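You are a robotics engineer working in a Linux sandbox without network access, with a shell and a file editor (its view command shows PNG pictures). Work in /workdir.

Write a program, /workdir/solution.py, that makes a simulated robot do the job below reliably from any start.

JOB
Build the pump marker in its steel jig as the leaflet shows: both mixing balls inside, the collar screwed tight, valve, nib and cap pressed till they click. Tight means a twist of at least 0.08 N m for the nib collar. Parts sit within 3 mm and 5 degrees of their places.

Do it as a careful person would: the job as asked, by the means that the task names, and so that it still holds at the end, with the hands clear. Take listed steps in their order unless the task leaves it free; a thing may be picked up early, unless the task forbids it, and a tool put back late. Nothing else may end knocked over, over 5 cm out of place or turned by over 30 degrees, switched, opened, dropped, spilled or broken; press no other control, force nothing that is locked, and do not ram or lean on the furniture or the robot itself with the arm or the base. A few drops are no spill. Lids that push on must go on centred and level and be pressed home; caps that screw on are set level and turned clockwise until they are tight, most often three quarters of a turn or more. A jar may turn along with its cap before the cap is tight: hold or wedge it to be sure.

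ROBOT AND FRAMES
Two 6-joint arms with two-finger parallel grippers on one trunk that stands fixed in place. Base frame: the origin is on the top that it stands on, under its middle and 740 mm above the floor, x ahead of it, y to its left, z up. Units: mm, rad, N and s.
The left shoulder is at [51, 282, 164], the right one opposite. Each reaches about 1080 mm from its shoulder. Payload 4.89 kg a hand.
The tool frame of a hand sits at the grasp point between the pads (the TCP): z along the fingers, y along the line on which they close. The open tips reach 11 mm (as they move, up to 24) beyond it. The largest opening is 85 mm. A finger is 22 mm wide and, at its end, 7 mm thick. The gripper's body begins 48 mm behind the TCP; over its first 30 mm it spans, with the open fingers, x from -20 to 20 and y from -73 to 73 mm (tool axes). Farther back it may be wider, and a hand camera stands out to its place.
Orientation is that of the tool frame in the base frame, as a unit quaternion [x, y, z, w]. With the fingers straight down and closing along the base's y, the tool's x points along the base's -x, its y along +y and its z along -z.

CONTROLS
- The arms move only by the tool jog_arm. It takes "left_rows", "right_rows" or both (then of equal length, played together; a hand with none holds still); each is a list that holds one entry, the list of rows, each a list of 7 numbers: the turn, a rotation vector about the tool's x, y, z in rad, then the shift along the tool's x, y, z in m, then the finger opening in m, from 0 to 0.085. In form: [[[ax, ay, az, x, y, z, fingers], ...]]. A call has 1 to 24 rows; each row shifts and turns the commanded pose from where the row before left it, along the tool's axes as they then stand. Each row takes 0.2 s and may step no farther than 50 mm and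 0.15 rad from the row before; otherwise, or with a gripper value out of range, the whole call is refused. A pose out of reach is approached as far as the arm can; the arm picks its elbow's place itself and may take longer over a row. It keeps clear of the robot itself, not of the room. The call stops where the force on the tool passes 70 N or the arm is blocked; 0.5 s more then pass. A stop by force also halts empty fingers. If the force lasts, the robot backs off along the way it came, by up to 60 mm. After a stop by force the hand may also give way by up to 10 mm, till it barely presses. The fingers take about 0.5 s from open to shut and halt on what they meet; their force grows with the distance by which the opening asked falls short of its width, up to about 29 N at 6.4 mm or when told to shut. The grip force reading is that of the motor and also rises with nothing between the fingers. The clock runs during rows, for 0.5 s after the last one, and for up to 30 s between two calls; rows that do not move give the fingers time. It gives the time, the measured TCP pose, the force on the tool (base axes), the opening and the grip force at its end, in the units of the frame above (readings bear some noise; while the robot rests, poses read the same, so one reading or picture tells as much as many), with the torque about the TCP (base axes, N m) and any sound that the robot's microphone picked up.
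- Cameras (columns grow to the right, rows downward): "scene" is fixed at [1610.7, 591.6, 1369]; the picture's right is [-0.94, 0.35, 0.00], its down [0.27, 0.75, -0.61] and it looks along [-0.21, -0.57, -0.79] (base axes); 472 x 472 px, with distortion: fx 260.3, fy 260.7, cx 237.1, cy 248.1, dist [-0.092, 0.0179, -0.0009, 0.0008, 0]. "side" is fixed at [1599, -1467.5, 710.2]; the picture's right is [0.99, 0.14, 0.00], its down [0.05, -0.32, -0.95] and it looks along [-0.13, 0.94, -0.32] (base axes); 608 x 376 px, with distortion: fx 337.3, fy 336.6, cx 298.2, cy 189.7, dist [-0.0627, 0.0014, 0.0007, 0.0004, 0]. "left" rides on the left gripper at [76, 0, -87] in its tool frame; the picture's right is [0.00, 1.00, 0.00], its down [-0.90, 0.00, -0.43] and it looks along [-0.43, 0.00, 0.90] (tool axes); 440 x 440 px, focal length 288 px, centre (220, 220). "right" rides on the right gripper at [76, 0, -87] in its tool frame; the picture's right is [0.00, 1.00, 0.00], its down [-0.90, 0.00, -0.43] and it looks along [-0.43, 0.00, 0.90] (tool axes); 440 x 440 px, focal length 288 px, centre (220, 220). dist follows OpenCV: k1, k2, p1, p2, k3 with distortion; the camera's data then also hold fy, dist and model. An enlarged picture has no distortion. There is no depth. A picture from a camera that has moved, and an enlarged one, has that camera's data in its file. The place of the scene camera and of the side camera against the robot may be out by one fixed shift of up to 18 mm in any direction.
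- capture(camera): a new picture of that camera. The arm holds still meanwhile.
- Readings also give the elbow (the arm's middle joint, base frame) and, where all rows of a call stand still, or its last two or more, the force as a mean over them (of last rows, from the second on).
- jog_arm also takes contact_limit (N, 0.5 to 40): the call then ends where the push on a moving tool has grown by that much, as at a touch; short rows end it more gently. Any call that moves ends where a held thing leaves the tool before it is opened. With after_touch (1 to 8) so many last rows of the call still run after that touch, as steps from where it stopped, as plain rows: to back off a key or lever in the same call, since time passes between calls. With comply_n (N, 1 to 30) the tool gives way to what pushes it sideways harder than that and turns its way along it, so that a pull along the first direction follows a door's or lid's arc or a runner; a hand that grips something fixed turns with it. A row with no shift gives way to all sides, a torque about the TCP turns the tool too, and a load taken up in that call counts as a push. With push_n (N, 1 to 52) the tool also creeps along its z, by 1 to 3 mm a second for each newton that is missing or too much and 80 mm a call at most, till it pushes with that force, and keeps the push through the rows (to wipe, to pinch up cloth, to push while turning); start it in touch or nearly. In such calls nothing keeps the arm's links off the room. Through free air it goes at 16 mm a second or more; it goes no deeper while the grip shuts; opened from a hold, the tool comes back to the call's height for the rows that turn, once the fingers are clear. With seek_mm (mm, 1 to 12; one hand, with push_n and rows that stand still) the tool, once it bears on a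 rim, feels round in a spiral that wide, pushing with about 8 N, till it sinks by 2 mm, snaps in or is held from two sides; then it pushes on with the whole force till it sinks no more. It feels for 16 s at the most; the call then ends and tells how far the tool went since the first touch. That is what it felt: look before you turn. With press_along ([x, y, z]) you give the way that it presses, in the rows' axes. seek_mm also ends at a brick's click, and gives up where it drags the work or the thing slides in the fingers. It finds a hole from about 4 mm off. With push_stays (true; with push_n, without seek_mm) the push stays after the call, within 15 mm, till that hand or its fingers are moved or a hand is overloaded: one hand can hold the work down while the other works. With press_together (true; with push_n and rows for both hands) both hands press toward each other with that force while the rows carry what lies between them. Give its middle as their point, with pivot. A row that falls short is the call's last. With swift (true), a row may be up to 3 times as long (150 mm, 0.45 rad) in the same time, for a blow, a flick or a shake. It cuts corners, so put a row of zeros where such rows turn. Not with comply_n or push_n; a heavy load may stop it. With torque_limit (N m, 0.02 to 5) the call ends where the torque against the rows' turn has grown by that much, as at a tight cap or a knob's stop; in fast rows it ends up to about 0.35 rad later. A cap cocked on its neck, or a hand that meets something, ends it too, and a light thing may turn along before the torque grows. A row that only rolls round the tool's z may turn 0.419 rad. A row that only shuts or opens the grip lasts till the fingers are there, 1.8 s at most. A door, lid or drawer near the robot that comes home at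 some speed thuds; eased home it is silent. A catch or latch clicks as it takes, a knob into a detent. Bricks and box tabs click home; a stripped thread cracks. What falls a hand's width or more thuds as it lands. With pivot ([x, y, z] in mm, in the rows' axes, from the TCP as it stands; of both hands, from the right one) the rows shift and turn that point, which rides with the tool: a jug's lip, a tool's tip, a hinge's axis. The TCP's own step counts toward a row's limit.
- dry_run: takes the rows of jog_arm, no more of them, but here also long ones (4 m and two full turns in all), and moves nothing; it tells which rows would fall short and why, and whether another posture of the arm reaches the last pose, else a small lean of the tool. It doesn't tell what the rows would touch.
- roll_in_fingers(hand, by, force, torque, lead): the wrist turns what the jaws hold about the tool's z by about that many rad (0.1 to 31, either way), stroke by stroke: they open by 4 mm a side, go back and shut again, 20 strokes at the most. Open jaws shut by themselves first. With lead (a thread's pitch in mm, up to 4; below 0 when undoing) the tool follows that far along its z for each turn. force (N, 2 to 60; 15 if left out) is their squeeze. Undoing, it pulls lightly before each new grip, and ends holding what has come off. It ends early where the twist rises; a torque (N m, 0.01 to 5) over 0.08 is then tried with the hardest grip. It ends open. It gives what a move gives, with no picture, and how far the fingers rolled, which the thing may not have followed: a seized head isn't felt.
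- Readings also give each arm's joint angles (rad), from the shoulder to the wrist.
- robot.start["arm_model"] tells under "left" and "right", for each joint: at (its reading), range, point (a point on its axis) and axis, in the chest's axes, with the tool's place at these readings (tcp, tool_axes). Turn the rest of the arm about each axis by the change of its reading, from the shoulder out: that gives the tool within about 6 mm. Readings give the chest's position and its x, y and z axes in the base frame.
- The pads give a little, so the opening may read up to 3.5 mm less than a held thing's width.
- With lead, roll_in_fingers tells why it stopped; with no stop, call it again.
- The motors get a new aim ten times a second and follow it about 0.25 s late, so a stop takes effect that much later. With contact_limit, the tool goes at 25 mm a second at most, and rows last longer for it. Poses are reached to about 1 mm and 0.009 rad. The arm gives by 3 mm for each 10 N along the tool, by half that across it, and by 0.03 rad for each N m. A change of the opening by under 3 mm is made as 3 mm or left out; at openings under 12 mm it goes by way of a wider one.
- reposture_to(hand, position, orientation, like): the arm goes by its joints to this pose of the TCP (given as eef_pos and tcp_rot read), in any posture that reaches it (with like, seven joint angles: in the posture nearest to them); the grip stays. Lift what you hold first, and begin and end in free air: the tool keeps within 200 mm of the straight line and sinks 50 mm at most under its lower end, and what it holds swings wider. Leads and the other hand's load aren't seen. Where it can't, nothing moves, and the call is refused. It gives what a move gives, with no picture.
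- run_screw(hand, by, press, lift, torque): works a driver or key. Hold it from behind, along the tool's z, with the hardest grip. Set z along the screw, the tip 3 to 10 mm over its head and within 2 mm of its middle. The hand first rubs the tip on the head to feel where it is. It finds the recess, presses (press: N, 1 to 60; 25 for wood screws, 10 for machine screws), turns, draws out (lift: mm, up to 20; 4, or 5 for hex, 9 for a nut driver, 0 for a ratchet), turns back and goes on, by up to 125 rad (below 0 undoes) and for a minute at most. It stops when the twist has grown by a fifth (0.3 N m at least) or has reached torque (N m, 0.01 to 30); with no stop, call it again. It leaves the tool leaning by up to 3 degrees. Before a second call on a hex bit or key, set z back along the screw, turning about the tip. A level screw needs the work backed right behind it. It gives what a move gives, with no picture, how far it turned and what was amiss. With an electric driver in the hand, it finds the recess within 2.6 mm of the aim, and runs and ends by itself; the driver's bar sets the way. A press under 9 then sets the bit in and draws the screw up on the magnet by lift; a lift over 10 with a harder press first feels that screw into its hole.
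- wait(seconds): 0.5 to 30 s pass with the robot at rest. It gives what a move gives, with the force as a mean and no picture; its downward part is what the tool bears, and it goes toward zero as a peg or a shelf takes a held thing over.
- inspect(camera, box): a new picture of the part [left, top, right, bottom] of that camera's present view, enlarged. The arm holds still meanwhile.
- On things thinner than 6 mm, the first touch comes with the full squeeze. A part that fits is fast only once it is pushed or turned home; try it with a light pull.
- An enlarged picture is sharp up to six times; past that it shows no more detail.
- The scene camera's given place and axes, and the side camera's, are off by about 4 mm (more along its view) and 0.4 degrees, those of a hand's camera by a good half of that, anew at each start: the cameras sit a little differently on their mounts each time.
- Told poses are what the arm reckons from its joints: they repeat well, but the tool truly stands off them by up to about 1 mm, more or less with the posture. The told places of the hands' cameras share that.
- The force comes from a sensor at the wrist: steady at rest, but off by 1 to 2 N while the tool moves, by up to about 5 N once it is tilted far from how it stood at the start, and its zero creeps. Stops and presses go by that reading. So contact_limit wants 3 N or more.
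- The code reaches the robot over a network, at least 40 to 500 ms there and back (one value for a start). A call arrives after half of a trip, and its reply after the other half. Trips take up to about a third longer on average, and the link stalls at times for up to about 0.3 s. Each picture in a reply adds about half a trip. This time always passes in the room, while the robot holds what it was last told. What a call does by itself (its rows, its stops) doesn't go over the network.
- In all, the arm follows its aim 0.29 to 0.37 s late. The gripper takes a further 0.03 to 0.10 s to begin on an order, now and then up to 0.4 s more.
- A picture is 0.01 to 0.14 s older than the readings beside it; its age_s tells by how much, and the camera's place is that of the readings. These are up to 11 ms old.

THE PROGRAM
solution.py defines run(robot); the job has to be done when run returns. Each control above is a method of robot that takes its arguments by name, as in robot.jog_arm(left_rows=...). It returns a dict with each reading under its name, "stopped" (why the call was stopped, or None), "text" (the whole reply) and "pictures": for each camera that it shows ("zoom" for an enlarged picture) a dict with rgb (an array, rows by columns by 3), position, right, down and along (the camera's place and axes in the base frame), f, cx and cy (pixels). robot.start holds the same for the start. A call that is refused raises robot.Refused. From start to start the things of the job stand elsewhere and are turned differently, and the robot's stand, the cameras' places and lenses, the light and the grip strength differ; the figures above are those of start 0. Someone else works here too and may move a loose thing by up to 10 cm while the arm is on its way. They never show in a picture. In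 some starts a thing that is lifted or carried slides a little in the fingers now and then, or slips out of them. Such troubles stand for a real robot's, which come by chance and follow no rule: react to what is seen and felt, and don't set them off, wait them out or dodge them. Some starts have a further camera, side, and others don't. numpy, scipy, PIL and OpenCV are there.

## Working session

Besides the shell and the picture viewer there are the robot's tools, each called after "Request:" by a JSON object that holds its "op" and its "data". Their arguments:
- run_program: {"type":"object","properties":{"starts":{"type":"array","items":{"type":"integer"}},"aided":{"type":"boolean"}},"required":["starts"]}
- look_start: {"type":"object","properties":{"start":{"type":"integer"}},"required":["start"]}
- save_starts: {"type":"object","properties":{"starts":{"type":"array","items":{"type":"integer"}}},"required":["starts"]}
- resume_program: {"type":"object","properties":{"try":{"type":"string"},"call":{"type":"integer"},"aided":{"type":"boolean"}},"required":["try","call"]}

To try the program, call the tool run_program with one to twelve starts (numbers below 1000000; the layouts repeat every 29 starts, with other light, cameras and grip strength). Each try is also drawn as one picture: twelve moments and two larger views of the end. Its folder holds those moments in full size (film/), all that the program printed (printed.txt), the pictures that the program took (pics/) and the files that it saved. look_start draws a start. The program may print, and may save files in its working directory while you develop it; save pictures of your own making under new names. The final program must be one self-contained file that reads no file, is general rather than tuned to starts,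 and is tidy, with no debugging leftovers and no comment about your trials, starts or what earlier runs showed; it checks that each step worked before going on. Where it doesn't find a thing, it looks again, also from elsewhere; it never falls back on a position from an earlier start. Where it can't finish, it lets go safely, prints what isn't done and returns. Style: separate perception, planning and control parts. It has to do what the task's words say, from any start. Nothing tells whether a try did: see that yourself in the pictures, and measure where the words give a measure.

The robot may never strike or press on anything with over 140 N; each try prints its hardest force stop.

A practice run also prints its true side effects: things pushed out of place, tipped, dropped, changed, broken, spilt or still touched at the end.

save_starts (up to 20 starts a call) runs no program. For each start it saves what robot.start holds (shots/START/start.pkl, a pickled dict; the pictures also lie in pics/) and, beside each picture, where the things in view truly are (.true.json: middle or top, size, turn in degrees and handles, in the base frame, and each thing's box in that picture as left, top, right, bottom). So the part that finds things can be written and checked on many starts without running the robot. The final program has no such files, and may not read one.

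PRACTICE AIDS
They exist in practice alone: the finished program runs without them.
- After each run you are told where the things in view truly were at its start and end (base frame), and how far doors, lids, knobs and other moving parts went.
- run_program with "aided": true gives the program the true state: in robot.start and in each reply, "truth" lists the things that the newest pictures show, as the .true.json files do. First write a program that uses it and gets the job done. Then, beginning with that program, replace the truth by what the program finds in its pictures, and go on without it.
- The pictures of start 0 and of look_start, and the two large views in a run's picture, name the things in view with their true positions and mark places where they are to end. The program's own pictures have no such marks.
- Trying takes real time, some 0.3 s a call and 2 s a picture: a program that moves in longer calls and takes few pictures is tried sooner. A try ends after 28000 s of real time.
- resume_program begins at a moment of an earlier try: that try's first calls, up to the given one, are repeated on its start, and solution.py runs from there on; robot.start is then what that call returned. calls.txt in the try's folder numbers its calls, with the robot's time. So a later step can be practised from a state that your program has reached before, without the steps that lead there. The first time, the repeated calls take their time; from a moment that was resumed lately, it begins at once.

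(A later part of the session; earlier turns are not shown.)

```bash
cd /workdir; cat src/50_control.py src/55_camera.py src/57_scout.py
```

```text
# ======================================================================================================
# Control
# ======================================================================================================

class Trouble(Exception):
    """A step that did not work."""


class Missing(Trouble):
    """A thing that a search of the whole bench did not turn up."""


class Hand:
    """Moves one hand and keeps track of where it is and where it is told to be."""

    ROWS_PER_CALL = 24

    def __init__(self, robot, side):
        self.robot, self.side = robot, side
        self.heard = ""
        self.note(robot.start)
        self.aim, self.opening = self.pose, min(self.width, 85.0)

    def note(self, reply):
        """Takes in the readings of a reply; tells why the call stopped, if it did."""
        self.pose = frame(Rotation.from_quat(reply[self.side + "_tcp_rot"]).as_matrix(), reply[self.side + "_eef_pos"])
        self.force = np.array(reply[self.side + "_contact_force"], float)
        self.torque = np.array(reply[self.side + "_ft_torque"], float)
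        self.width = float(reply[self.side + "_grip_width"])
        self.heard += "".join(line for line in reply["text"].splitlines() if line.startswith("heard"))
        self.reply = reply  #DEV
        if reply["stopped"] or "heard" in reply["text"]: LOG("    !", reply["stopped"], [l for l in reply["text"].splitlines() if l.startswith("heard")], self.pose[:3, 3], self.force, self.width)  #DEV
        return reply["stopped"]

    def jog(self, steps, **options):
        """Plays steps, each a pose in the axes that the step before left; tells why it stopped, if it did."""
        rows = [[float(v) for v in (*turn_vector(step), *step[:3, 3] / 1000, self.opening / 1000)] for step in steps]
        stopped = self.note(self.robot.jog_arm(**{self.side + "_rows": [rows]}, **options))
        for step in steps:
            self.aim = self.aim @ frame(turn(turn_vector(step)), step[:3, 3])
        if stopped:
            self.aim = self.pose
        return stopped

    def follow(self, poses, step=40.0, **options):
        """Goes through the poses in straight lines, `step` mm to a row at most; tells why it stopped, if it did."""
        steps, at = [], self.aim
        for pose in poses:
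            distance, angle = apart(at, pose)
            count = math.ceil(max(distance / step, angle / 0.14) - 1e-4)
            stations = [between(at, pose, k / max(count, 1)) for k in range(count + 1)]
            steps += [inverse(a) @ b for a, b in zip(stations[:-1], stations[1:])]
            at = stations[-1]
        for first in range(0, len(steps), self.ROWS_PER_CALL):
            stopped = self.jog(steps[first:first + self.ROWS_PER_CALL], **options)
            if stopped:
                return stopped
            distance, angle = apart(self.aim, self.pose)
            if distance > 2 or angle > 0.015: LOG("    lag", distance, angle, self.force)  #DEV
            self.aim = self.pose if distance > 2.5 or angle > 0.03 else between(self.aim, self.pose, 0.25)
            if distance > 10 or angle > 0.1:
                return "it fell short of its goal"
        return None

    def grip(self, opening):
        self.opening = float(np.clip(opening, 0, 85))
        self.jog([np.eye(4)] * 3)
        return self.width


class Arm(Hand):
    """The working hand. It goes round the known things and keeps track of its load, whose pose is in the tool's frame."""

    TOUCH = "the force on the tool changed"
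    CLEAR = 220.0

    def __init__(self, robot, world):
        super().__init__(robot, "left")
        self.world = world
        self.load, self.load_width = None, 0.0

    def carried(self):
        return Thing(self.load.shape, self.pose @ self.load.pose)

    def check_load(self):
        if self.load is not None and self.width < 0.4 * self.load_width:
            name, self.load = self.load.shape.name, None
            raise Trouble(f"the {name} slipped out of the fingers")

    def move(self, poses, step=40.0, feel=None):
        """Goes through the poses. With `feel` (N) it ends at a touch, and tells whether there was one."""
        stopped = self.follow(poses, step, **({"contact_limit": feel} if feel else {}))
        if stopped and self.TOUCH not in stopped:
            self.grip(self.opening)
            self.check_load()
            raise Trouble(f"the arm stopped: {stopped}")
        self.check_load()
        return bool(stopped)

    def route_to(self, goal):
        load = None if self.load is None else carry(self.load.pose, self.load.shape.coarse_skin)
        return plan_route(self.world, self.aim, goal, max(self.width, 0), load)

    def go(self, goal):
        route = self.route_to(goal)
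        if route is None:
            DUMP("route", self.world, self.aim, goal, self.width)  #DEV
            raise Trouble("there is no free way for the arm")
        self.move(route)

    def push(self, depth):
        """Aims so much lower while in touch; the arm gives, so the force grows."""
        self.jog([inverse(self.aim) @ raised(self.aim, -depth)])

    def relax(self):
        self.jog([inverse(self.aim) @ self.pose])

    def grasp(self, part, grasp):
        """Shuts the fingers on a part; they open again if they don't end at its width."""
        if not -max(4.0, 0.22 * grasp.width) < self.grip(0) - grasp.width < 2.0:
            LOG("   width", self.width, grasp.width)  #DEV
            self.grip(grasp.opening)
            raise Trouble(f"the fingers missed the {part.shape.name}")
        held = inverse(self.pose) @ part.pose
        self.load, self.load_width = Thing(part.shape, centred(held) if abs(held[1, 2]) < 0.5 else held), grasp.width
        self.world.forget(part)

    def let_go(self, opening):
        """Opens the fingers and backs out; gives the part as it was left."""
        self.check_load()
        part, self.load = self.carried(), None
        self.grip(opening)
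        self.move([self.aim @ shift(z=-50)], step=15)
        return part

    def withdraw(self):
        """Backs off along the fingers and then rises over all low things, as far as there is room."""
        def retreat(pose):
            if self.aim[2, 3] < self.CLEAR and pose[2, 3] > self.aim[2, 3] - 5 and self.world.room(pose, self.width) > 0:
                self.follow([pose], 20, contact_limit=10)

        retreat(self.aim @ shift(z=-60))
        retreat(raised(self.aim, self.CLEAR - self.aim[2, 3]))

    def roll(self, angle, lead, torque):
        """Turns what stands between the fingers, stroke by stroke; tells how far, and whether it met resistance."""
        reply = self.robot.roll_in_fingers(hand=self.side, by=angle, force=15, torque=torque, lead=lead)
        stopped = self.note(reply)
        self.aim, self.opening = self.pose, self.width
        return float(reply["fingers rolled"]), bool(stopped)

    def twist(self, torque):
        """Turns what the fingers hold clockwise in small steps; tells whether the twist reached this torque."""
        start, zero = self.aim, self.torque[2]
        reached = False
        while not reached and apart(start, self.aim)[1] < 0.45:
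            self.jog([spin(0.015)] + [np.eye(4)] * 2)
            reached = self.torque[2] - zero >= torque
            LOG("    twist", apart(start, self.aim)[1], self.torque[2] - zero)  #DEV
        return reached


class Camera:
    """Takes pictures with the camera on one of the hands, of which the first is the working one."""

    def __init__(self, hand, hands, lens):
        self.hand, self.hands = hand, hands
        self.correction = np.eye(4)
        self.f, self.size = float(lens["f"]), lens["rgb"].shape[0]

    def view(self, box=None):
        robot, side = self.hand.robot, self.hand.side
        if box is None:
            picture = robot.capture(camera=side)["pictures"][side]
        else:
            picture = robot.inspect(camera=side, box=[int(edge) for edge in box])["pictures"]["zoom"]
        self.hand.pose = View(picture).told @ inverse(CAMERA_MOUNT)
        joints = joints_for(self.hands[0].pose) if self.hand is not self.hands[0] else None
        return View(picture, self.correction, [(hand.pose, hand.width) for hand in self.hands],
                    None if joints is None else balls_along(posture(joints)[1]))

    def view_of(self, point, radius):
        """An enlarged picture of what lies within `radius` of the point."""
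        local = carry(inverse(self.hand.pose @ CAMERA_MOUNT @ self.correction), point)
        half = int(np.clip(self.f * radius * np.linalg.norm(local) / local[2] ** 2, self.size / 12 + 1, self.size / 2))
        corner = np.clip(np.round(self.size / 2 + self.f * local[:2] / local[2] - half), 0, self.size - 2 * half)
        return self.view([*corner, *(corner + 2 * half)])


class Scout:
    """Goes and looks, to keep the world up to date. The right hand stands by and watches the stack from the side."""

    SEEN = 0.33

    def __init__(self, robot, arm, world):
        self.arm, self.world = arm, world
        self.watcher = Hand(robot, "right")
        self.camera, self.side_camera = (Camera(hand, [arm, self.watcher], robot.start["pictures"][hand.side])
                                         for hand in (arm, self.watcher))
        self.tone, self.views, self.wanted = None, [], []

    def begin(self, parts):
        """Finds the jig and the parts, and sets both cameras right by the jig."""
        self.wanted = list(parts)
        self.post_watcher(PARKED)
        for _ in self.surveys():
            if self.world.stack and self.calibrate():
                break
        else:
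            raise Missing("the jig is not to be seen")
        for view in self.views:
            view.pose = view.told @ self.camera.correction
        self.take_in()
        self.post_watcher(watching(self.world.stack[0].position + 110 * UP))

    def post_watcher(self, pose):
        if self.watcher.follow([pose]):
            raise Trouble("the right hand did not get to its place")
        self.world.forget(self.world.one(OTHER_HAND))
        self.world.things.append(Thing(OTHER_HAND, self.watcher.pose))

    def visit(self, pose):
        """Goes to a pose if there is a way; tells whether there was."""
        route = self.arm.route_to(pose) if self.world.room(pose, self.arm.width) > 10 else None
        if route is not None:
            self.arm.move(route)
        return route is not None

    def surveys(self):
        """Looks over the bench from more and more places, and yields what shows after each round."""
        self.views = []
        if self.arm.load is None:
            self.arm.grip(85)
        for stations in SURVEY_ROUNDS:
            self.views += [self.camera.view(box) for pose, boxes in stations if self.visit(pose) for box in boxes]
            if self.views:
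                self.tone = self.tone or bench_tone(self.views)
                yield self.take_in()

    def take_in(self):
        """Renews the world from the pictures of the survey."""
        survey, world = Survey(self.views, self.tone), self.world
        for jig in survey.likeliest(JIG, 1):
            if not world.stack:
                world.stack = [Thing(JIG, level_pose(jig))]
            elif apart(jig.pose, world.stack[0].pose)[0] > 5 or abs(wrap(bearing((inverse(jig.pose) @ world.stack[0].pose)[:, 0]), math.pi / 3)) > 0.08:
                world.move_stack(level_pose(jig))
        survey.accept(world.stack)
        elsewhere = [thing.shape for thing in world.stack + [self.arm.load] if thing is not None]
        survey.find_parts(list((collections.Counter(self.wanted) - collections.Counter(elsewhere)).elements()))
        world.things = survey.things + [world.one(OTHER_HAND)]
        LOG(" survey", len(self.views), [(t.shape.name, t.position.round().tolist(), round(t.score, 2)) for t in survey.things if t.shape is not RING])  #DEV
        return survey

    def calibrate(self):
        jig = self.world.stack[0]
        views = [self.camera.view_of(jig.position, 65) for yaw in (-math.pi / 2, 0, math.pi / 2) for slant in (0.0, 0.5)
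                 if self.visit(viewpoint(jig.position, 240, yaw, slant))]
        if len(views) < 3:
            return False
        correction, fitted = calibrate(views, jig)
        LOG(" calib", len(views), correction[:3, 3], turn_vector(correction) * 1000, fitted.position, fitted.score)  #DEV
        if fitted.score < self.SEEN:
            return False
        self.camera.correction, jig.pose = correction, fitted.pose
        return True

    def views_of(self, thing, slants):
        if self.arm.load is None and self.arm.opening < 85:
            self.arm.grip(85)
        return [self.camera.view_of(thing.position, thing.shape.reach + 16)
                for pose in close_views(self.world, thing, slants) if self.visit(pose)]

    def look_closely(self, part):
        """Measures how a roughly known part lies; tells whether it is really there."""
        views = []
        for slants in ((0.65, 0.0, -0.65), (-0.95, 0.95)):
            views += self.views_of(part, slants)
            fitted, margin = closer_fit(part, views, self.world.solids(but=part))
            LOG(" close", part.shape.name, len(views), part.position, "->", fitted.position, fitted.axis, fitted.score, margin)  #DEV
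            KEEP("close_" + part.shape.name, views, [fitted])  #DEV
            if fitted.score < self.SEEN:
                return False
            if margin > 0.05:
                break
        part.pose, part.score = grounded(fitted, self.world.one(BOARD)), fitted.score
        return True

    def locate(self, shape):
        """A loose part of this shape, seen closely just now."""
        for part in self.world.loose(shape)[:1]:
            if self.look_closely(part):
                return part
            self.world.forget(part)
        mirages = []
        for survey in self.surveys():
            for part in survey.candidates[shape]:
                self.world.forget(part)
                if all(apart(part.pose, mirage.pose)[0] > 5 for mirage in mirages):
                    self.world.things.append(part)
                    if self.look_closely(part):
                        return part
                    self.world.forget(part)
                    mirages.append(part)
        raise Missing(f"the {shape.name} is not to be seen")

    def look_round(self, part):
        """Measures the parts that lie close to this one."""
        skin = carry(part.pose, part.shape.coarse_skin)
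        for other in self.world.solids(but=part):
            if other.shape in self.wanted and other not in self.world.stack and other.distance(skin).min() < 18:
                self.look_closely(other)

    def track(self, part):
        """Corrects a part's place by a picture from where the hand is; gives how far it had shifted."""
        view = self.camera.view_of(part.position, part.shape.reach + 10)
        fitted = fit_level_shift(part, view, self.world.solids(but=part))
        LOG("   track", fitted.position - part.position, fitted.score, part.score)  #DEV
        KEEP("track_" + part.shape.name, [view], [fitted])  #DEV
        if fitted.score < 0.5 * part.score:
            raise Trouble(f"the {part.shape.name} is no longer where it was")
        distance, part.pose = apart(part.pose, fitted.pose)[0], fitted.pose
        return distance

    def sees_stack(self):
        """Registers the side camera to the stack; tells whether that still stands where it is known."""
        top = self.world.stack_top()
        view = self.side_camera.view_of(self.world.stack[0].position * [1, 1, 0] + UP * top * 0.4, 62 + 0.2 * top)
        correction, jig = register(view, self.world.stack)
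        LOG("  watch", correction[:3, 3], math.degrees(apart(jig.pose, self.world.stack[0].pose)[1]), jig.score)  #DEV
        if jig.score >= self.SEEN:
            self.side_camera.correction = self.side_camera.correction @ correction
            self.world.move_stack(jig.pose)
        return jig.score >= self.SEEN

    def watch_stack(self):
        """Makes sure of where the stack stands, and finds it anew if it has been moved."""
        if self.sees_stack():
            return
        self.arm.withdraw()
        for _ in self.surveys():
            jig = fit_stack(self.views_of(self.world.stack[0], (0.5, 0.0, -0.5)), self.world.stack)
            if jig.score >= self.SEEN:
                self.world.move_stack(jig.pose)
                self.post_watcher(watching(jig.position + 110 * UP))
                if self.sees_stack():
                    return
        raise Missing("the jig is not to be seen")

    def measure(self, part, pivot, play, other_poses):
        """Fits a part on or over the stack to both cameras; also corrects the stack's place.

        It may have moved about `pivot` by `play`, or be near one of other_poses(part, pivot, stack, views).
        """
        top = self.world.stack_top()
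        low, high = min(top - 25, part.foot[2]), max(part.top[2], top)
        middle = self.world.stack[0].position * [1, 1, 0] + UP * (low + high) / 2
        near, far = (camera.view_of(middle, (high - low) / 2 + 8) for camera in (self.camera, self.side_camera))
        stack = self.world.stack
        best = fit_on_stack(part, pivot, play, stack, near, far)
        for pose in other_poses(part, pivot, stack, [near, far]):
            if max(np.divide(apart(pose, best.part.pose), (1.5, 0.04))) > 1:
                other = fit_on_stack(Thing(part.shape, pose), pivot, play, stack, near, far)
                best = other if other.evidence > 1.15 * max(best.evidence, 0) + 2 else best
        KEEP("measure_" + part.shape.name, [near, far], [best.part] + stack, best.offset)  #DEV
        if best.stack_evidence < -10:
            raise Trouble("the stack is no longer where it was")
        self.world.move_stack(shift(*best.offset[:2]) @ self.world.stack[0].pose)
        self.side_camera.correction = inverse(far.told) @ shift(*best.offset[:2]) @ far.pose
        return best

    def measure_load(self):
        """Measures how the part now sits in the fingers, over the stack."""
        part = self.arm.carried()
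        if part.shape is NIB:
            part.shape = NIB.squeezed(self.arm.load.pose[1, :3], self.arm.width + 0.2)
        part = self.measure(part, self.arm.pose @ shift(z=16), [2.5, 0.3, 2.5, 0.01, 0.05, 0.01], slid_poses).part
        if part.score < 0.3:
            raise Trouble(f"the {part.shape.name} is not to be seen in the fingers")
        self.arm.load.pose = centred(inverse(self.arm.pose) @ part.pose)

    def measure_top(self, part):
        """How a part, not counted to the stack yet, sits on top of it; None if it isn't there."""
        seen = self.measure(part, part.pose, [1.5, 1.5, 2.0, 0.03, 0.03, 0.03], perched_poses)
        return seen.part if seen.part.score >= self.SEEN and seen.evidence > 20 else None

    def balls_inside(self):
        barrel = self.world.stack[1]
        self.arm.grip(85)
        for yaw in (-0.7, 0.0, -1.4, 0.7):
            if self.visit(viewpoint(barrel.top, 170, yaw, 0.0)):
                view = self.camera.view_of(barrel.top, 20)
                KEEP("bore", [view], [barrel])  #DEV
                return count_balls(view, barrel)
        raise Trouble("there is no room to look into the barrel")
```

```bash
cd /workdir; cat src/60_job.py; cat devhooks.py; cat t13.py; cat t7.py; ps aux | grep python | head
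```

```text
# ======================================================================================================
# The job
# ======================================================================================================

@dataclass(frozen=True)
class Step:
    """One part of the marker. Heights are those of its foot over the bench."""
    shape: Shape
    words: str
    entered: float      # under this it is guided by the part below
    rest: float         # here it comes to rest by itself
    home: float         # here it sits in the finished marker
    early: float        # it may be let go this far over its rest
    fixing: str = ""


STEPS = [Step(BARREL, "barrel in the jig", 20.0, 6.0, 6.0, 8.0),
         Step(BALL, "first ball in the barrel", 108.0, 101.0, 10.0, 6.0),
         Step(BALL, "second ball in the barrel", 108.0, 101.0, 20.0, 6.0),
         Step(VALVE, "valve pressed in", 104.4, 100.5, 92.8, 1.5, "press"),
         Step(COLLAR, "collar screwed tight", 101.5, 97.6, 91.5, 3.0, "screw"),
         Step(NIB, "nib pressed in", 130.0, 122.0, 120.8, 3.0, "press"),
         Step(CAP, "cap pressed on", 125.0, 111.5, 110.5, 8.0, "press")]

ATTEMPTS = 9
HARDEST_PRESS = 55.0
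THREAD_PITCH = 3.0
TIGHT_TWIST = 0.16


class Builder:
    """Puts the marker together, step by step."""

    def __init__(self, robot):
        self.robot, self.world = robot, World()
        self.arm = Arm(robot, self.world)
        self.scout = Scout(robot, self.arm, self.world)
        self.brought = None         # the step whose part was last known to be at the stack
        self.balls_let_in = 0

    def seat(self, step, foot):
        """The pose of the step's part on the stack's axis, with its foot at this height."""
        return self.world.stack[0].pose @ shift(z=foot + (step.shape.length - JIG.length) / 2)

    def goal(self, step):
        return Goal(self.seat(step, step.rest), step.early)

    def height(self, point):
        return point[2] - self.world.stack[0].foot[2]

    def off_axis(self, point):
        return float(np.linalg.norm((point - self.world.stack[0].position)[:2]))

    def take(self, part, grasp):
        """Closes in on a part, looking on the way whether it is still there, and lifts it."""
        relative = inverse(part.pose) @ grasp.pose
        LOG("  take", part.shape.name, grasp.pose[:3, 3], grasp.pose[:3, 2], grasp.pose[:3, 0], grasp.width, grasp.opening)  #DEV
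        try:
            self.arm.grip(grasp.opening)
            self.arm.go(grasp.pose @ shift(z=-APPROACH))
            self.scout.track(part)
            for back in (25, 0, 0):
                target = part.pose @ relative @ shift(z=-back)
                if self.arm.move([target], step=5, feel=5):
                    if apart(self.arm.pose, part.pose @ relative)[0] > 3:
                        raise Trouble(f"the hand met something on its way to the {part.shape.name}")
                    self.arm.move([self.arm.aim @ shift(z=-1.5)])
                    self.scout.track(part)
                    break
                if self.scout.track(part) < 1.5 and back == 0:
                    break
            self.arm.grasp(part, grasp)
        except Trouble:
            self.world.failed_grasps.append(grasp.pose)
            self.arm.withdraw()
            self.world.forget(part)
            raise
        self.arm.move([raised(self.arm.aim, 60)], step=15)

    def lay_down(self, release):
        LOG("  lay", release.pose[:3, 3], release.pose[:3, 2])  #DEV
        self.arm.go(raised(release.pose, 30))
        self.arm.move([raised(release.pose, -2)], step=2, feel=4)
        self.world.things.append(self.arm.let_go(release.opening))
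        self.brought = None

    def fetch(self, step):
        """Gets the step's part into the hand so that it can be put on the stack; lays it down anew if need be."""
        if self.arm.load is not None:
            return
        self.brought = None
        for _ in range(4):
            part = self.scout.locate(step.shape)
            self.scout.look_round(part)
            grasp = plan_grasp(self.world, part, [self.goal(step)])
            if grasp is not None:
                return self.take(part, grasp)
            regrasp = None if step.shape is BALL else plan_regrasp(self.world, part, [self.goal(step)])
            if regrasp is None:
                self.world.forget(part)
                break
            self.take(part, regrasp[0])
            load, width = self.arm.load, self.arm.load_width
            self.lay_down(plan_release(self.world, load.shape, load.pose, width, [regrasp[1]])
                          or plan_set_down(self.world, load, width))
        raise Trouble(f"the {step.shape.name} lies where the fingers can't take it")

    def hover(self, step, gap, arrived=True):
        """How to leave the held part on the stack, and the pose from which to do it, `gap` over the stack."""
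        load, width = self.arm.load, self.arm.load_width

        def extra_cost(pose):
            return 4 * apart(self.arm.aim, pose)[1] if arrived else blindness(self.world, pose, load, width)

        release = plan_release(self.world, load.shape, load.pose, width, [self.goal(step)], extra_cost=extra_cost)
        if release is None:
            raise Trouble(f"the {load.shape.name} sits badly in the fingers")
        foot = Thing(load.shape, release.pose @ load.pose).foot[2]
        return release, raised(release.pose, self.world.stack_top() + gap - foot)

    def line_up(self, step):
        """Brings the held part right over the stack, first from high enough for a part that has slid down."""
        self.arm.go(self.hover(step, 40, arrived=False)[1])
        close = False
        for _ in range(6):
            self.scout.measure_load()
            part = self.arm.carried()
            LOG("   line", (part.foot - self.world.stack[0].position)[:2], part.foot[2], np.degrees(part.axis[:2]), TRUTH(self, part))  #DEV
            if close and self.off_axis(part.foot) < 0.9 and (step.shape is BALL or angle_between(part.axis, UP) < 0.025):
                return
            if part.foot[2] < self.world.stack_top() + 2:
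                self.arm.move([raised(self.arm.aim, self.world.stack_top() + 6 - part.foot[2])], step=10)
            close = not self.arm.move([self.hover(step, 6)[1]], step=10, feel=6)
            if not close:
                self.arm.move([raised(self.arm.aim, 25)], step=10)
        if not close:
            raise Trouble(f"the {step.shape.name} keeps meeting something over the stack")

    def insert(self, step):
        """Lowers the held part till it rests; gives the opening that lets it go, or None if it met a rim."""
        release, over = self.hover(step, 3)
        self.arm.move([over], step=2, feel=4)
        touched = self.arm.move([raised(release.pose, 0 if step.shape is BALL else -2)], step=1.5, feel=4)
        LOG("   down", touched, self.arm.carried().foot - self.world.stack[0].position * [1, 1, 0], self.arm.force, TRUTH(self, self.arm.carried()))  #DEV
        if touched and (step.shape is VALVE or self.height(self.arm.carried().foot) > step.entered):
            self.arm.push(3)
            self.arm.relax()
            LOG("   pushed", self.arm.carried().foot[2], self.arm.force)  #DEV
            if self.height(self.arm.carried().foot) > step.entered:
                self.arm.move([raised(release.pose, -2)], step=1.5, feel=4)
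                LOG("   down again", self.arm.carried().foot[2], self.arm.force)  #DEV
        if self.height(self.arm.carried().foot) <= step.entered:
            return release.opening
        self.arm.move([raised(over, 10)], step=5)
        return None

    def place(self, step):
        """Leaves the held part on the stack; gives it as it was left."""
        self.brought = step
        for _ in range(3):
            self.scout.watch_stack()
            self.line_up(step)
            opening = self.insert(step)
            if opening is not None:
                self.arm.heard = ""
                return self.arm.let_go(opening)
        raise Trouble(f"the {step.shape.name} does not go into its place")

    def stand_over(self, height, opening):
        """Brings the fingers, straight down and this far open, to a height over the stack."""
        pose = upright_pose(self.world, self.world.stack[0].position * [1, 1, 0] + UP * height, opening)
        if pose is None:
            raise Trouble("there is no room for the hand over the jig")
        self.arm.go(pose)
        self.arm.grip(opening)

    def inspect_top(self, step, foot, highest):
        """Tells whether the step's part sits straight on the stack, its foot at most so high; only then it counts to it."""
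        for known in [thing for thing in self.world.things if thing.shape is step.shape]:
            self.world.forget(known)
        expected = Thing(step.shape, self.seat(step, foot))
        self.world.things.append(expected)
        self.stand_over(expected.top[2] + 38, 45)
        self.world.forget(expected)
        part = self.scout.measure_top(expected)
        if part is None or self.height(part.foot) < step.home - 3:
            return False
        LOG("  top", step.shape.name, part.foot - self.world.stack[0].position * [1, 1, 0], np.degrees(part.axis[:2]), part.score, TRUTH(self, part))  #DEV
        self.world.things.append(part)
        if self.off_axis(part.foot) < 1.8 and angle_between(part.axis, UP) < 0.12 and self.height(part.foot) <= highest:
            self.world.stack.append(part)
        return part in self.world.stack

    def press(self, step):
        """Presses the stack's top part with the shut fingertips till it clicks."""
        arm, part = self.arm, self.world.stack[-1]
        arm.grip(0)
        above, zero = arm.aim, arm.force[2]
        onto = frame(above[:3, :3], part.top + UP * tip_depth(0))
        arm.move([raised(onto, 5)], step=5, feel=4)
        if not arm.move([raised(onto, step.home - self.height(part.foot) - 5)], step=1.5, feel=4):
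            arm.move([above])
            raise Trouble(f"the fingertips did not meet the {step.shape.name}")
        while "snap" not in arm.heard and arm.force[2] - zero < HARDEST_PRESS and apart(arm.aim, onto)[0] < 45:
            arm.push(1.5)
            LOG("    press", arm.pose[2, 3] - tip_depth(0), arm.force[2] - zero)  #DEV
        arm.push(1.5)
        foot = self.height(arm.pose[:3, 3]) - tip_depth(0) - step.shape.length
        LOG("  pressed", foot, step.home, arm.heard, arm.force[2] - zero)  #DEV
        arm.move([above], step=10)
        if foot > step.home + (2.5 if "snap" in arm.heard else 0.7):
            raise Trouble(f"the {step.shape.name} did not click home")

    def screw(self, step):
        """Screws the stack's top part on by its neck and tries the twist."""
        arm, part = self.arm, self.world.stack[-1]
        low, _, radius = part.shape.holds[-1]
        above = arm.aim
        round_it = frame(above[:3, :3], part.foot + UP * (low + 5 + tip_depth(2 * radius)))
        if arm.move([frame(above[:3, :3], round_it[:3, 3] + 28 * UP), round_it], step=5, feel=5):
            raise Trouble(f"the fingers did not get round the {step.shape.name}")
        turned, tight = 0.0, False
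        while not tight and turned < 25:
            rolled, resisted = arm.roll(6.0, THREAD_PITCH, 0.12)
            turned += max(rolled, 1.0)
            LOG("   rolled", rolled, resisted, arm.pose[:3, 3], arm.force, arm.torque)  #DEV
            if resisted:
                arm.grip(0)
                tight = arm.twist(TIGHT_TWIST)
                arm.relax()
                arm.grip(2 * radius + 12)
        arm.grip(45)
        arm.move([raised(arm.aim, 45)], step=10)
        if not (self.inspect_top(step, step.home, step.home + 2.5) and tight):
            raise Trouble(f"the {step.shape.name} is not screwed tight")

    def drop_ball(self, step):
        """Lets a ball into the barrel. It must be heard to land or be seen inside, or else lie nowhere on the bench."""
        needed = sum(earlier.shape is BALL for earlier in STEPS[:STEPS.index(step) + 1])
        if self.brought is step and self.arm.load is None and self.scout.balls_inside() >= needed:
            return
        try:
            self.fetch(step)
        except Missing:
            if max(self.balls_let_in, self.scout.balls_inside()) >= needed:
                return
            raise
        self.place(step)
        self.balls_let_in += 1
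        LOG("  ball", self.arm.heard, self.scout.balls_inside())  #DEV
        if "thud" not in self.arm.heard and self.scout.balls_inside() < needed:
            raise Trouble("the ball is not to be seen in the barrel")

    def mount(self, step):
        """Sets a part on the stack, unless it already sits there, and fixes it."""
        sits = False
        if self.brought is step and self.arm.load is None:
            self.scout.watch_stack()
            sits = self.inspect_top(step, step.rest, step.entered)
        if not sits:
            self.fetch(step)
            foot = self.height(self.place(step).foot)
            if not self.inspect_top(step, min(foot, step.rest + 1), step.entered):
                raise Trouble(f"the {step.shape.name} does not sit straight on the stack")
        if step.fixing:
            getattr(self, step.fixing)(step)
        self.world.stack[-1].pose = self.seat(step, step.home)

    def free_hand(self):
        """Puts down what the hand holds and gets clear of the things."""
        if self.arm.load is not None:
            with contextlib.suppress(Trouble):
                self.lay_down(plan_set_down(self.world, self.arm.load, self.arm.load_width))
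        self.arm.withdraw()

    def persist(self, action, *arguments):
        """Tries an action again and again till it works; a vain search of the whole bench counts threefold."""
        attempts = 0
        while True:
            try:
                return action(*arguments)
            except Trouble as trouble:
                LOG("TROUBLE", str(trouble), TRUTH(self))  #DEV
                self.free_hand()
                attempts += 3 if isinstance(trouble, Missing) else 1
                if attempts >= ATTEMPTS:
                    raise

    def build(self, steps):
        """Does the steps in their order, and takes each one that is done off the list."""
        self.persist(self.scout.begin, [step.shape for step in steps])
        while steps:
            LOG("STEP", steps[0].words, self.arm.reply["time"], NOW())  #DEV
            self.persist(self.drop_ball if steps[0].shape is BALL else self.mount, steps[0])
            if steps[0].shape is BALL:
                self.scout.wanted.remove(BALL)
            steps.pop(0)


def run(robot):
    builder, steps = Builder(robot), list(STEPS)
    try:
        builder.build(steps)
    except (Trouble, robot.Refused) as trouble:
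        print(f"Stopped, because {trouble}. Not done: {', '.join(step.words for step in steps)}.")
    else:
        print("The marker is built.")
    builder.free_hand()
    LOG("END", builder.arm.reply["time"], NOW())  #DEV


import pickle, time, os
_T0=time.time()
def NOW(): return round(time.time()-_T0)
def LOG(*a):
    with open('log.txt','a') as f: print(*[np.round(x,2).tolist() if isinstance(x,(np.ndarray,float,np.floating)) else x for x in a],file=f)
def draw(view,shape,pose,hidden=(),im=None,col=(255,255,0)):
    im=view.rgb.copy() if im is None else im
    _,px,_=Sight(view,shape,hidden).outline(inverse(view.pose)@pose,max(0.8,4*(inverse(view.pose)@pose)[2,3]/view.f))
    for u in px: cv2.circle(im,(int(u[0]*16),int(u[1]*16)),10,col,-1,cv2.LINE_AA,4)
    return im
_N=[0]
def KEEP(name,views,things,off=None):
    ims=[]
    for i,v in enumerate(views):
        im=v.rgb.copy(); P=[t.pose for t in things]
        if off is not None: P=[P[0]]+[shift(*off)@p for p in P[1:]] if i==0 else [shift(*-off)@P[0]]+P[1:]
        T=[Thing(t.shape,p) for t,p in zip(things,P)]
        for k,t in enumerate(T): im=draw(v,t.shape,t.pose,[o for o in T if o is not t],im,(0,255,255) if k else (255,255,0))
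        ims.append(im)
    _N[0]+=1
    if ims:
        cv2.imwrite('k%03d_%s.jpg'%(_N[0],name),np.hstack(ims)[...,::-1])
        pickle.dump(([(cv2.imencode('.png',v.rgb)[1],v.told,v.pose,v.f,v.centre,(v.hands,v.limbs)) for v in views],[(t.shape.name,t.pose) for t in things]),open('k%03d.pkl'%_N[0],'wb'))
    LOG('      k%03d'%_N[0])
def TRUTH(b,part=None):
    T=b.arm.reply.get('truth')
    if not T: return ''
    if part is None: return [(t['name'].split()[-1],t['centre'],t['tilt']) for t in T]
    return [(t['centre'],t['tilt'],'est',part.position.round(1).tolist()) for t in T if t['name'].split()[-1]==part.shape.name]
def DUMP(name,world,*data):
    _N[0]+=1
    pickle.dump(([(t.shape.name,t.pose,t.score,t in world.stack) for t in world.things],data),open('w%03d_%s.pkl'%(_N[0],name),'wb'))
    LOG('      w%03d'%_N[0])
exec(open('t7.py').read().split("if __name__")[0])
import sys
s=int(sys.argv[1]); W=world(s); jig=W.one(JIG); W.things=[t for t in W.things if t.shape in (JIG,BOARD,LEAFLET,OTHER_HAND)]+[Thing(BARREL,jig.pose@shift(z=40.5))]
goal=Goal(jig.pose@shift(z=92),6); print(s,W.one(LEAFLET).position,W.one(BOARD).position)
for x in range(640,99,-45):
    row=''
    for y in range(600,-401,-40):
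        b=Thing(BALL,shift(x,y,6))
        if W.distance(b.position[None])[0]<5.9: row+='#'; continue
        row+='.' if plan_grasp(W,b,[goal]) else 'X'
    print(x,row,flush=True)
exec(open('dev.py').read())
cv2.setNumThreads(1); SHAPES['ring']=RING
STEPS=[(BARREL,6,8),(BALL,101,6),(BALL,101,6),(VALVE,100.5,1.5),(COLLAR,97.6,3),(NIB,122,3),(CAP,111.5,8)]
FINAL={BARREL:6,VALVE:92.8,COLLAR:91.5,NIB:120.8,CAP:110.5}
def world(s):
    W=World(); W.things=[Thing(SHAPES[n],p) for n,p in pickle.load(open('v/f%d.pkl'%s,'rb'))]
    if s==125: W.things.append(Thing(BALL,shift(246,184,6)))
    if s==144: W.things.append(Thing(BALL,shift(191,232,6)))
    for t in W.things:
        if isinstance(t.shape,Shape) and t.shape is not RING:
            sk=carry(t.pose,t.shape.skin(1.5)[0]); t.pose=raised(t.pose,np.clip((ground_level(W.one(BOARD),sk)-sk[:,2]).max(),-2,2))

    W.things.append(Thing(OTHER_HAND,watching(W.one(JIG).position+UP*110))); return W
if __name__=='__main__':
  for s in [int(a) for a in sys.argv[1:]]:
    W=world(s); jig=W.one(JIG); out=str(s); t0=time.time()
    for S,foot,early in STEPS:
        part=W.one(S); goal=Goal(jig.pose@shift(z=foot+S.length/2-15),early)
        m=plan_grasp(W,part,[goal])
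        for k in range(3):
            if m is not None or S is BALL: break
            t1=time.time(); rg=plan_regrasp(W,part,[goal])
            if rg is None: break
            r=plan_release(W,S,inverse(rg[0].pose)@part.pose,rg[0].width,[rg[1]],[part]); part.pose=rg[1].pose
            out+=' |RE %.0f/%.0f t%.0f az%.0f %s %.0fs'%(math.degrees(angle_between(rg[0].pose[:3,2],-UP)),math.degrees(angle_between(r.pose[:3,2],-UP)),math.degrees(angle_between(part.axis,UP)),math.degrees(bearing(part.axis)),(part.position-W.one(BOARD).position).round(),time.time()-t1)
            m=plan_grasp(W,part,[goal])
        if m is None: out+=' |%s NONE t%.0f %s'%(S.name[:3],math.degrees(angle_between(part.axis,UP)),part.position.round())
        else:
            r=plan_release(W,S,inverse(m.pose)@part.pose,m.width,[goal],[part])
            out+=' |%s %.0f/%.0f'%(S.name[:3],math.degrees(angle_between(m.pose[:3,2],-UP)),math.degrees(angle_between(r.pose[:3,2],-UP)))
        W.things.remove(part)
        if S is not BALL: W.things.append(Thing(S,jig.pose@shift(z=FINAL[S]+S.length/2-15)))
    print(out,'%.0fs'%(time.time()-t0),flush=True)
agent     8243  0.0  0.0   4320  2596 ?        S    03:10   0:00 grep python
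```

```bash
cd /workdir; cat v/o1.txt; cat v/o2.txt; cat /tmp/bash_jobs.1000/25c7bceedfd7/stdout | head -40; cat /tmp/bash_jobs.1000/25c7bceedfd7/stderr
```

```text
144 [293.217  -1.625   0.   ] [440.123 184.737   0.   ]
640 .....................XXXXX
595 .......................XXX
550 X........................X
505 X.......######............
460 ........######............
415 ........######..###.......
370 ........######..###.......
116 [294.437 -52.067   0.   ] [455.383 139.724   0.   ]
640 XX......................XX
595 XX......................XX
550 XXX.....................XX
505 XXX......######..###.....X
460 XX.......######..###......
415 X........######...........
370 ..........................
116 |bar 0/0 |bal 0/0 |bal 0/0 |val 0/0 |col 55/45 |nib 0/90 |cap 30/60 33s
117 |bar 0/0 |bal 0/0 |bal 0/0 |val 0/0 |col 39/60 |nib 16/75 |cap 45/45 29s
118 |bar 7/75 |bal 0/0 |bal 0/0 |RE 13/31 t74 az0 [ 105. -165.   12.] 7s |val 29/45 |col 24/75 |nib 0/90 |cap 16/75 35s
119 |bar 0/0 |bal 15/15 |bal 0/0 |val 0/0 |col 25/75 |nib 20/90 |cap 30/60 26s
120 |RE 15/15 t90 az0 [  90. -165.   14.] 5s |bar 30/60 |bal 0/0 |bal 0/0 |RE 43/1 t74 az0 [ 90. 165.  12.] 4s |val 59/15 |col 17/90 |nib 0/90 |cap 15/75 40s
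121 |bar 22/75 |bal 0/0 |bal 0/0 |val 0/0 |col 40/60 |RE 0/0 t90 az0 [ 90. 165.   8.] 6s |nib 60/30 |cap 37/75 36s
122 |bar 0/0 |bal 0/0 |bal 0/0 |val 0/0 |col 39/60 |nib 60/30 |cap 21/75 29s
123 |bar 0/0 |bal 0/0 |bal 15/15 |val 0/0 |col 33/75 |nib 43/30 |cap 45/45 34s
124 |RE 1/1 t90 az0 [ 30. 165.  14.] 4s |bar 45/45 |bal 0/0 |bal 0/0 |val 15/15 |col 39/60 |RE 17/30 t90 az0 [ 30. 165.   8.] 6s |nib 60/30 |cap 15/75 41s
125 |bar 0/0 |bal 0/0 |bal 0/0 |RE 60/46 t74 az-90 [ 105. -180.   12.] 18s |val 29/45 |col 38/45 |nib 0/90 |cap 15/75 46s
126 |bar 46/45 |bal 0/0 |bal 0/0 |val 0/0 |col 28/75 |nib 0/90 |cap 45/45 29s
127 |bar 0/0 |bal 0/0 |bal 0/0 |val 0/0 |col 40/60 |nib 0/90 |RE 3/15 t90 az0 [ 15. 165.  15.] 6s |cap 60/30 36s
128 |bar 0/0 |bal 0/0 |bal 0/0 |val 0/0 |col 40/60 |nib 1/90 |cap 34/45 27s
129 |bar 34/60 |bal 0/0 |bal 0/0 |val 0/0 |col 24/75 |nib 0/90 |cap 15/75 27s
130 |bar 0/0 |bal 0/0 |bal 0/0 |val 0/0 |col 25/75 |nib 0/90 |cap 11/90 28s
131 |bar 0/0 |bal 0/0 |bal 0/0 |val 59/15 |col 25/75 |nib 59/30 |cap 30/60 30s
132 |bar 0/0 |bal 0/0 |bal 0/0 |val 0/0 |col 23/90 |nib 0/90 |cap 59/30 26s
133 |bar 0/0 |bal 0/0 |bal 0/0 |val 0/0 |col 40/60 |nib 15/75 |cap 60/30 28s
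134 |RE 1/0 t90 az0 [ 30. 165.  14.] 4s |bar 60/30 |bal 0/0 |bal 0/0 |val 0/0 |col 29/75 |nib 15/75 |cap 33/60 34s
135 |bar 0/0 |bal 0/0 |bal 0/0 |val 0/0 |col 29/75 |nib 60/30 |cap 30/60 30s
136 |bar 0/0 |bal 0/0 |bal 0/0 |val 0/0 |col 40/60 |nib 0/90 |cap 33/45 32s
137 |bar 0/0 |bal 0/0 |bal 0/0 |val 0/0 |col 25/75 |nib 47/15 |cap 45/45 38s
138 |bar 21/75 |bal 0/0 |bal 0/0 |val 0/0 |col 39/60 |nib 0/90 |cap 15/75 21s
139 |bar 0/0 |bal 0/0 |bal 0/0 |val 0/0 |col 39/60 |nib 10/60 |cap 30/60 35s
140 |bar 0/0 |bal 0/0 |bal 15/15 |val 0/0 |col 24/75 |RE 1/28 t90 az-45 [ 30. 165.   8.] 21s |nib 15/75 |cap 45/45 51s
141 |bar 31/60 |bal 15/15 |bal 0/0 |val 0/0 |col 40/60 |nib 1/90 |cap 16/75 32s
142 |bar 0/0 |bal 0/0 |bal 0/0 |val 0/0 |col 23/60 |nib 15/75 |cap 30/60 32s
143 |bar 0/0 |bal 0/0 |bal 60/60 |val 0/0 |RE 3/20 t100 az0 [ 105. -150.   15.] 9s |col 25/75 |nib 60/30 |cap 15/75 38s
144 |bar 5/60 |bal 0/0 |bal NONE t0 [191. 232.   6.] |val 0/0 |RE 16/5 t100 az0 [  90. -165.   15.] 11s |col 25/75 |nib 0/90 |cap 15/15 44s
144 [293.217  -1.625   0.   ] [440.123 184.737   0.   ]
640 .....................XXXXX
595 .......................XXX
550 X........................X
505 X.......######............
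460 ........######............
415 ........######..###.......
370 ........######..###.......
116 [294.437 -52.067   0.   ] [455.383 139.724   0.   ]
640 XX......................XX
595 XX......................XX
```

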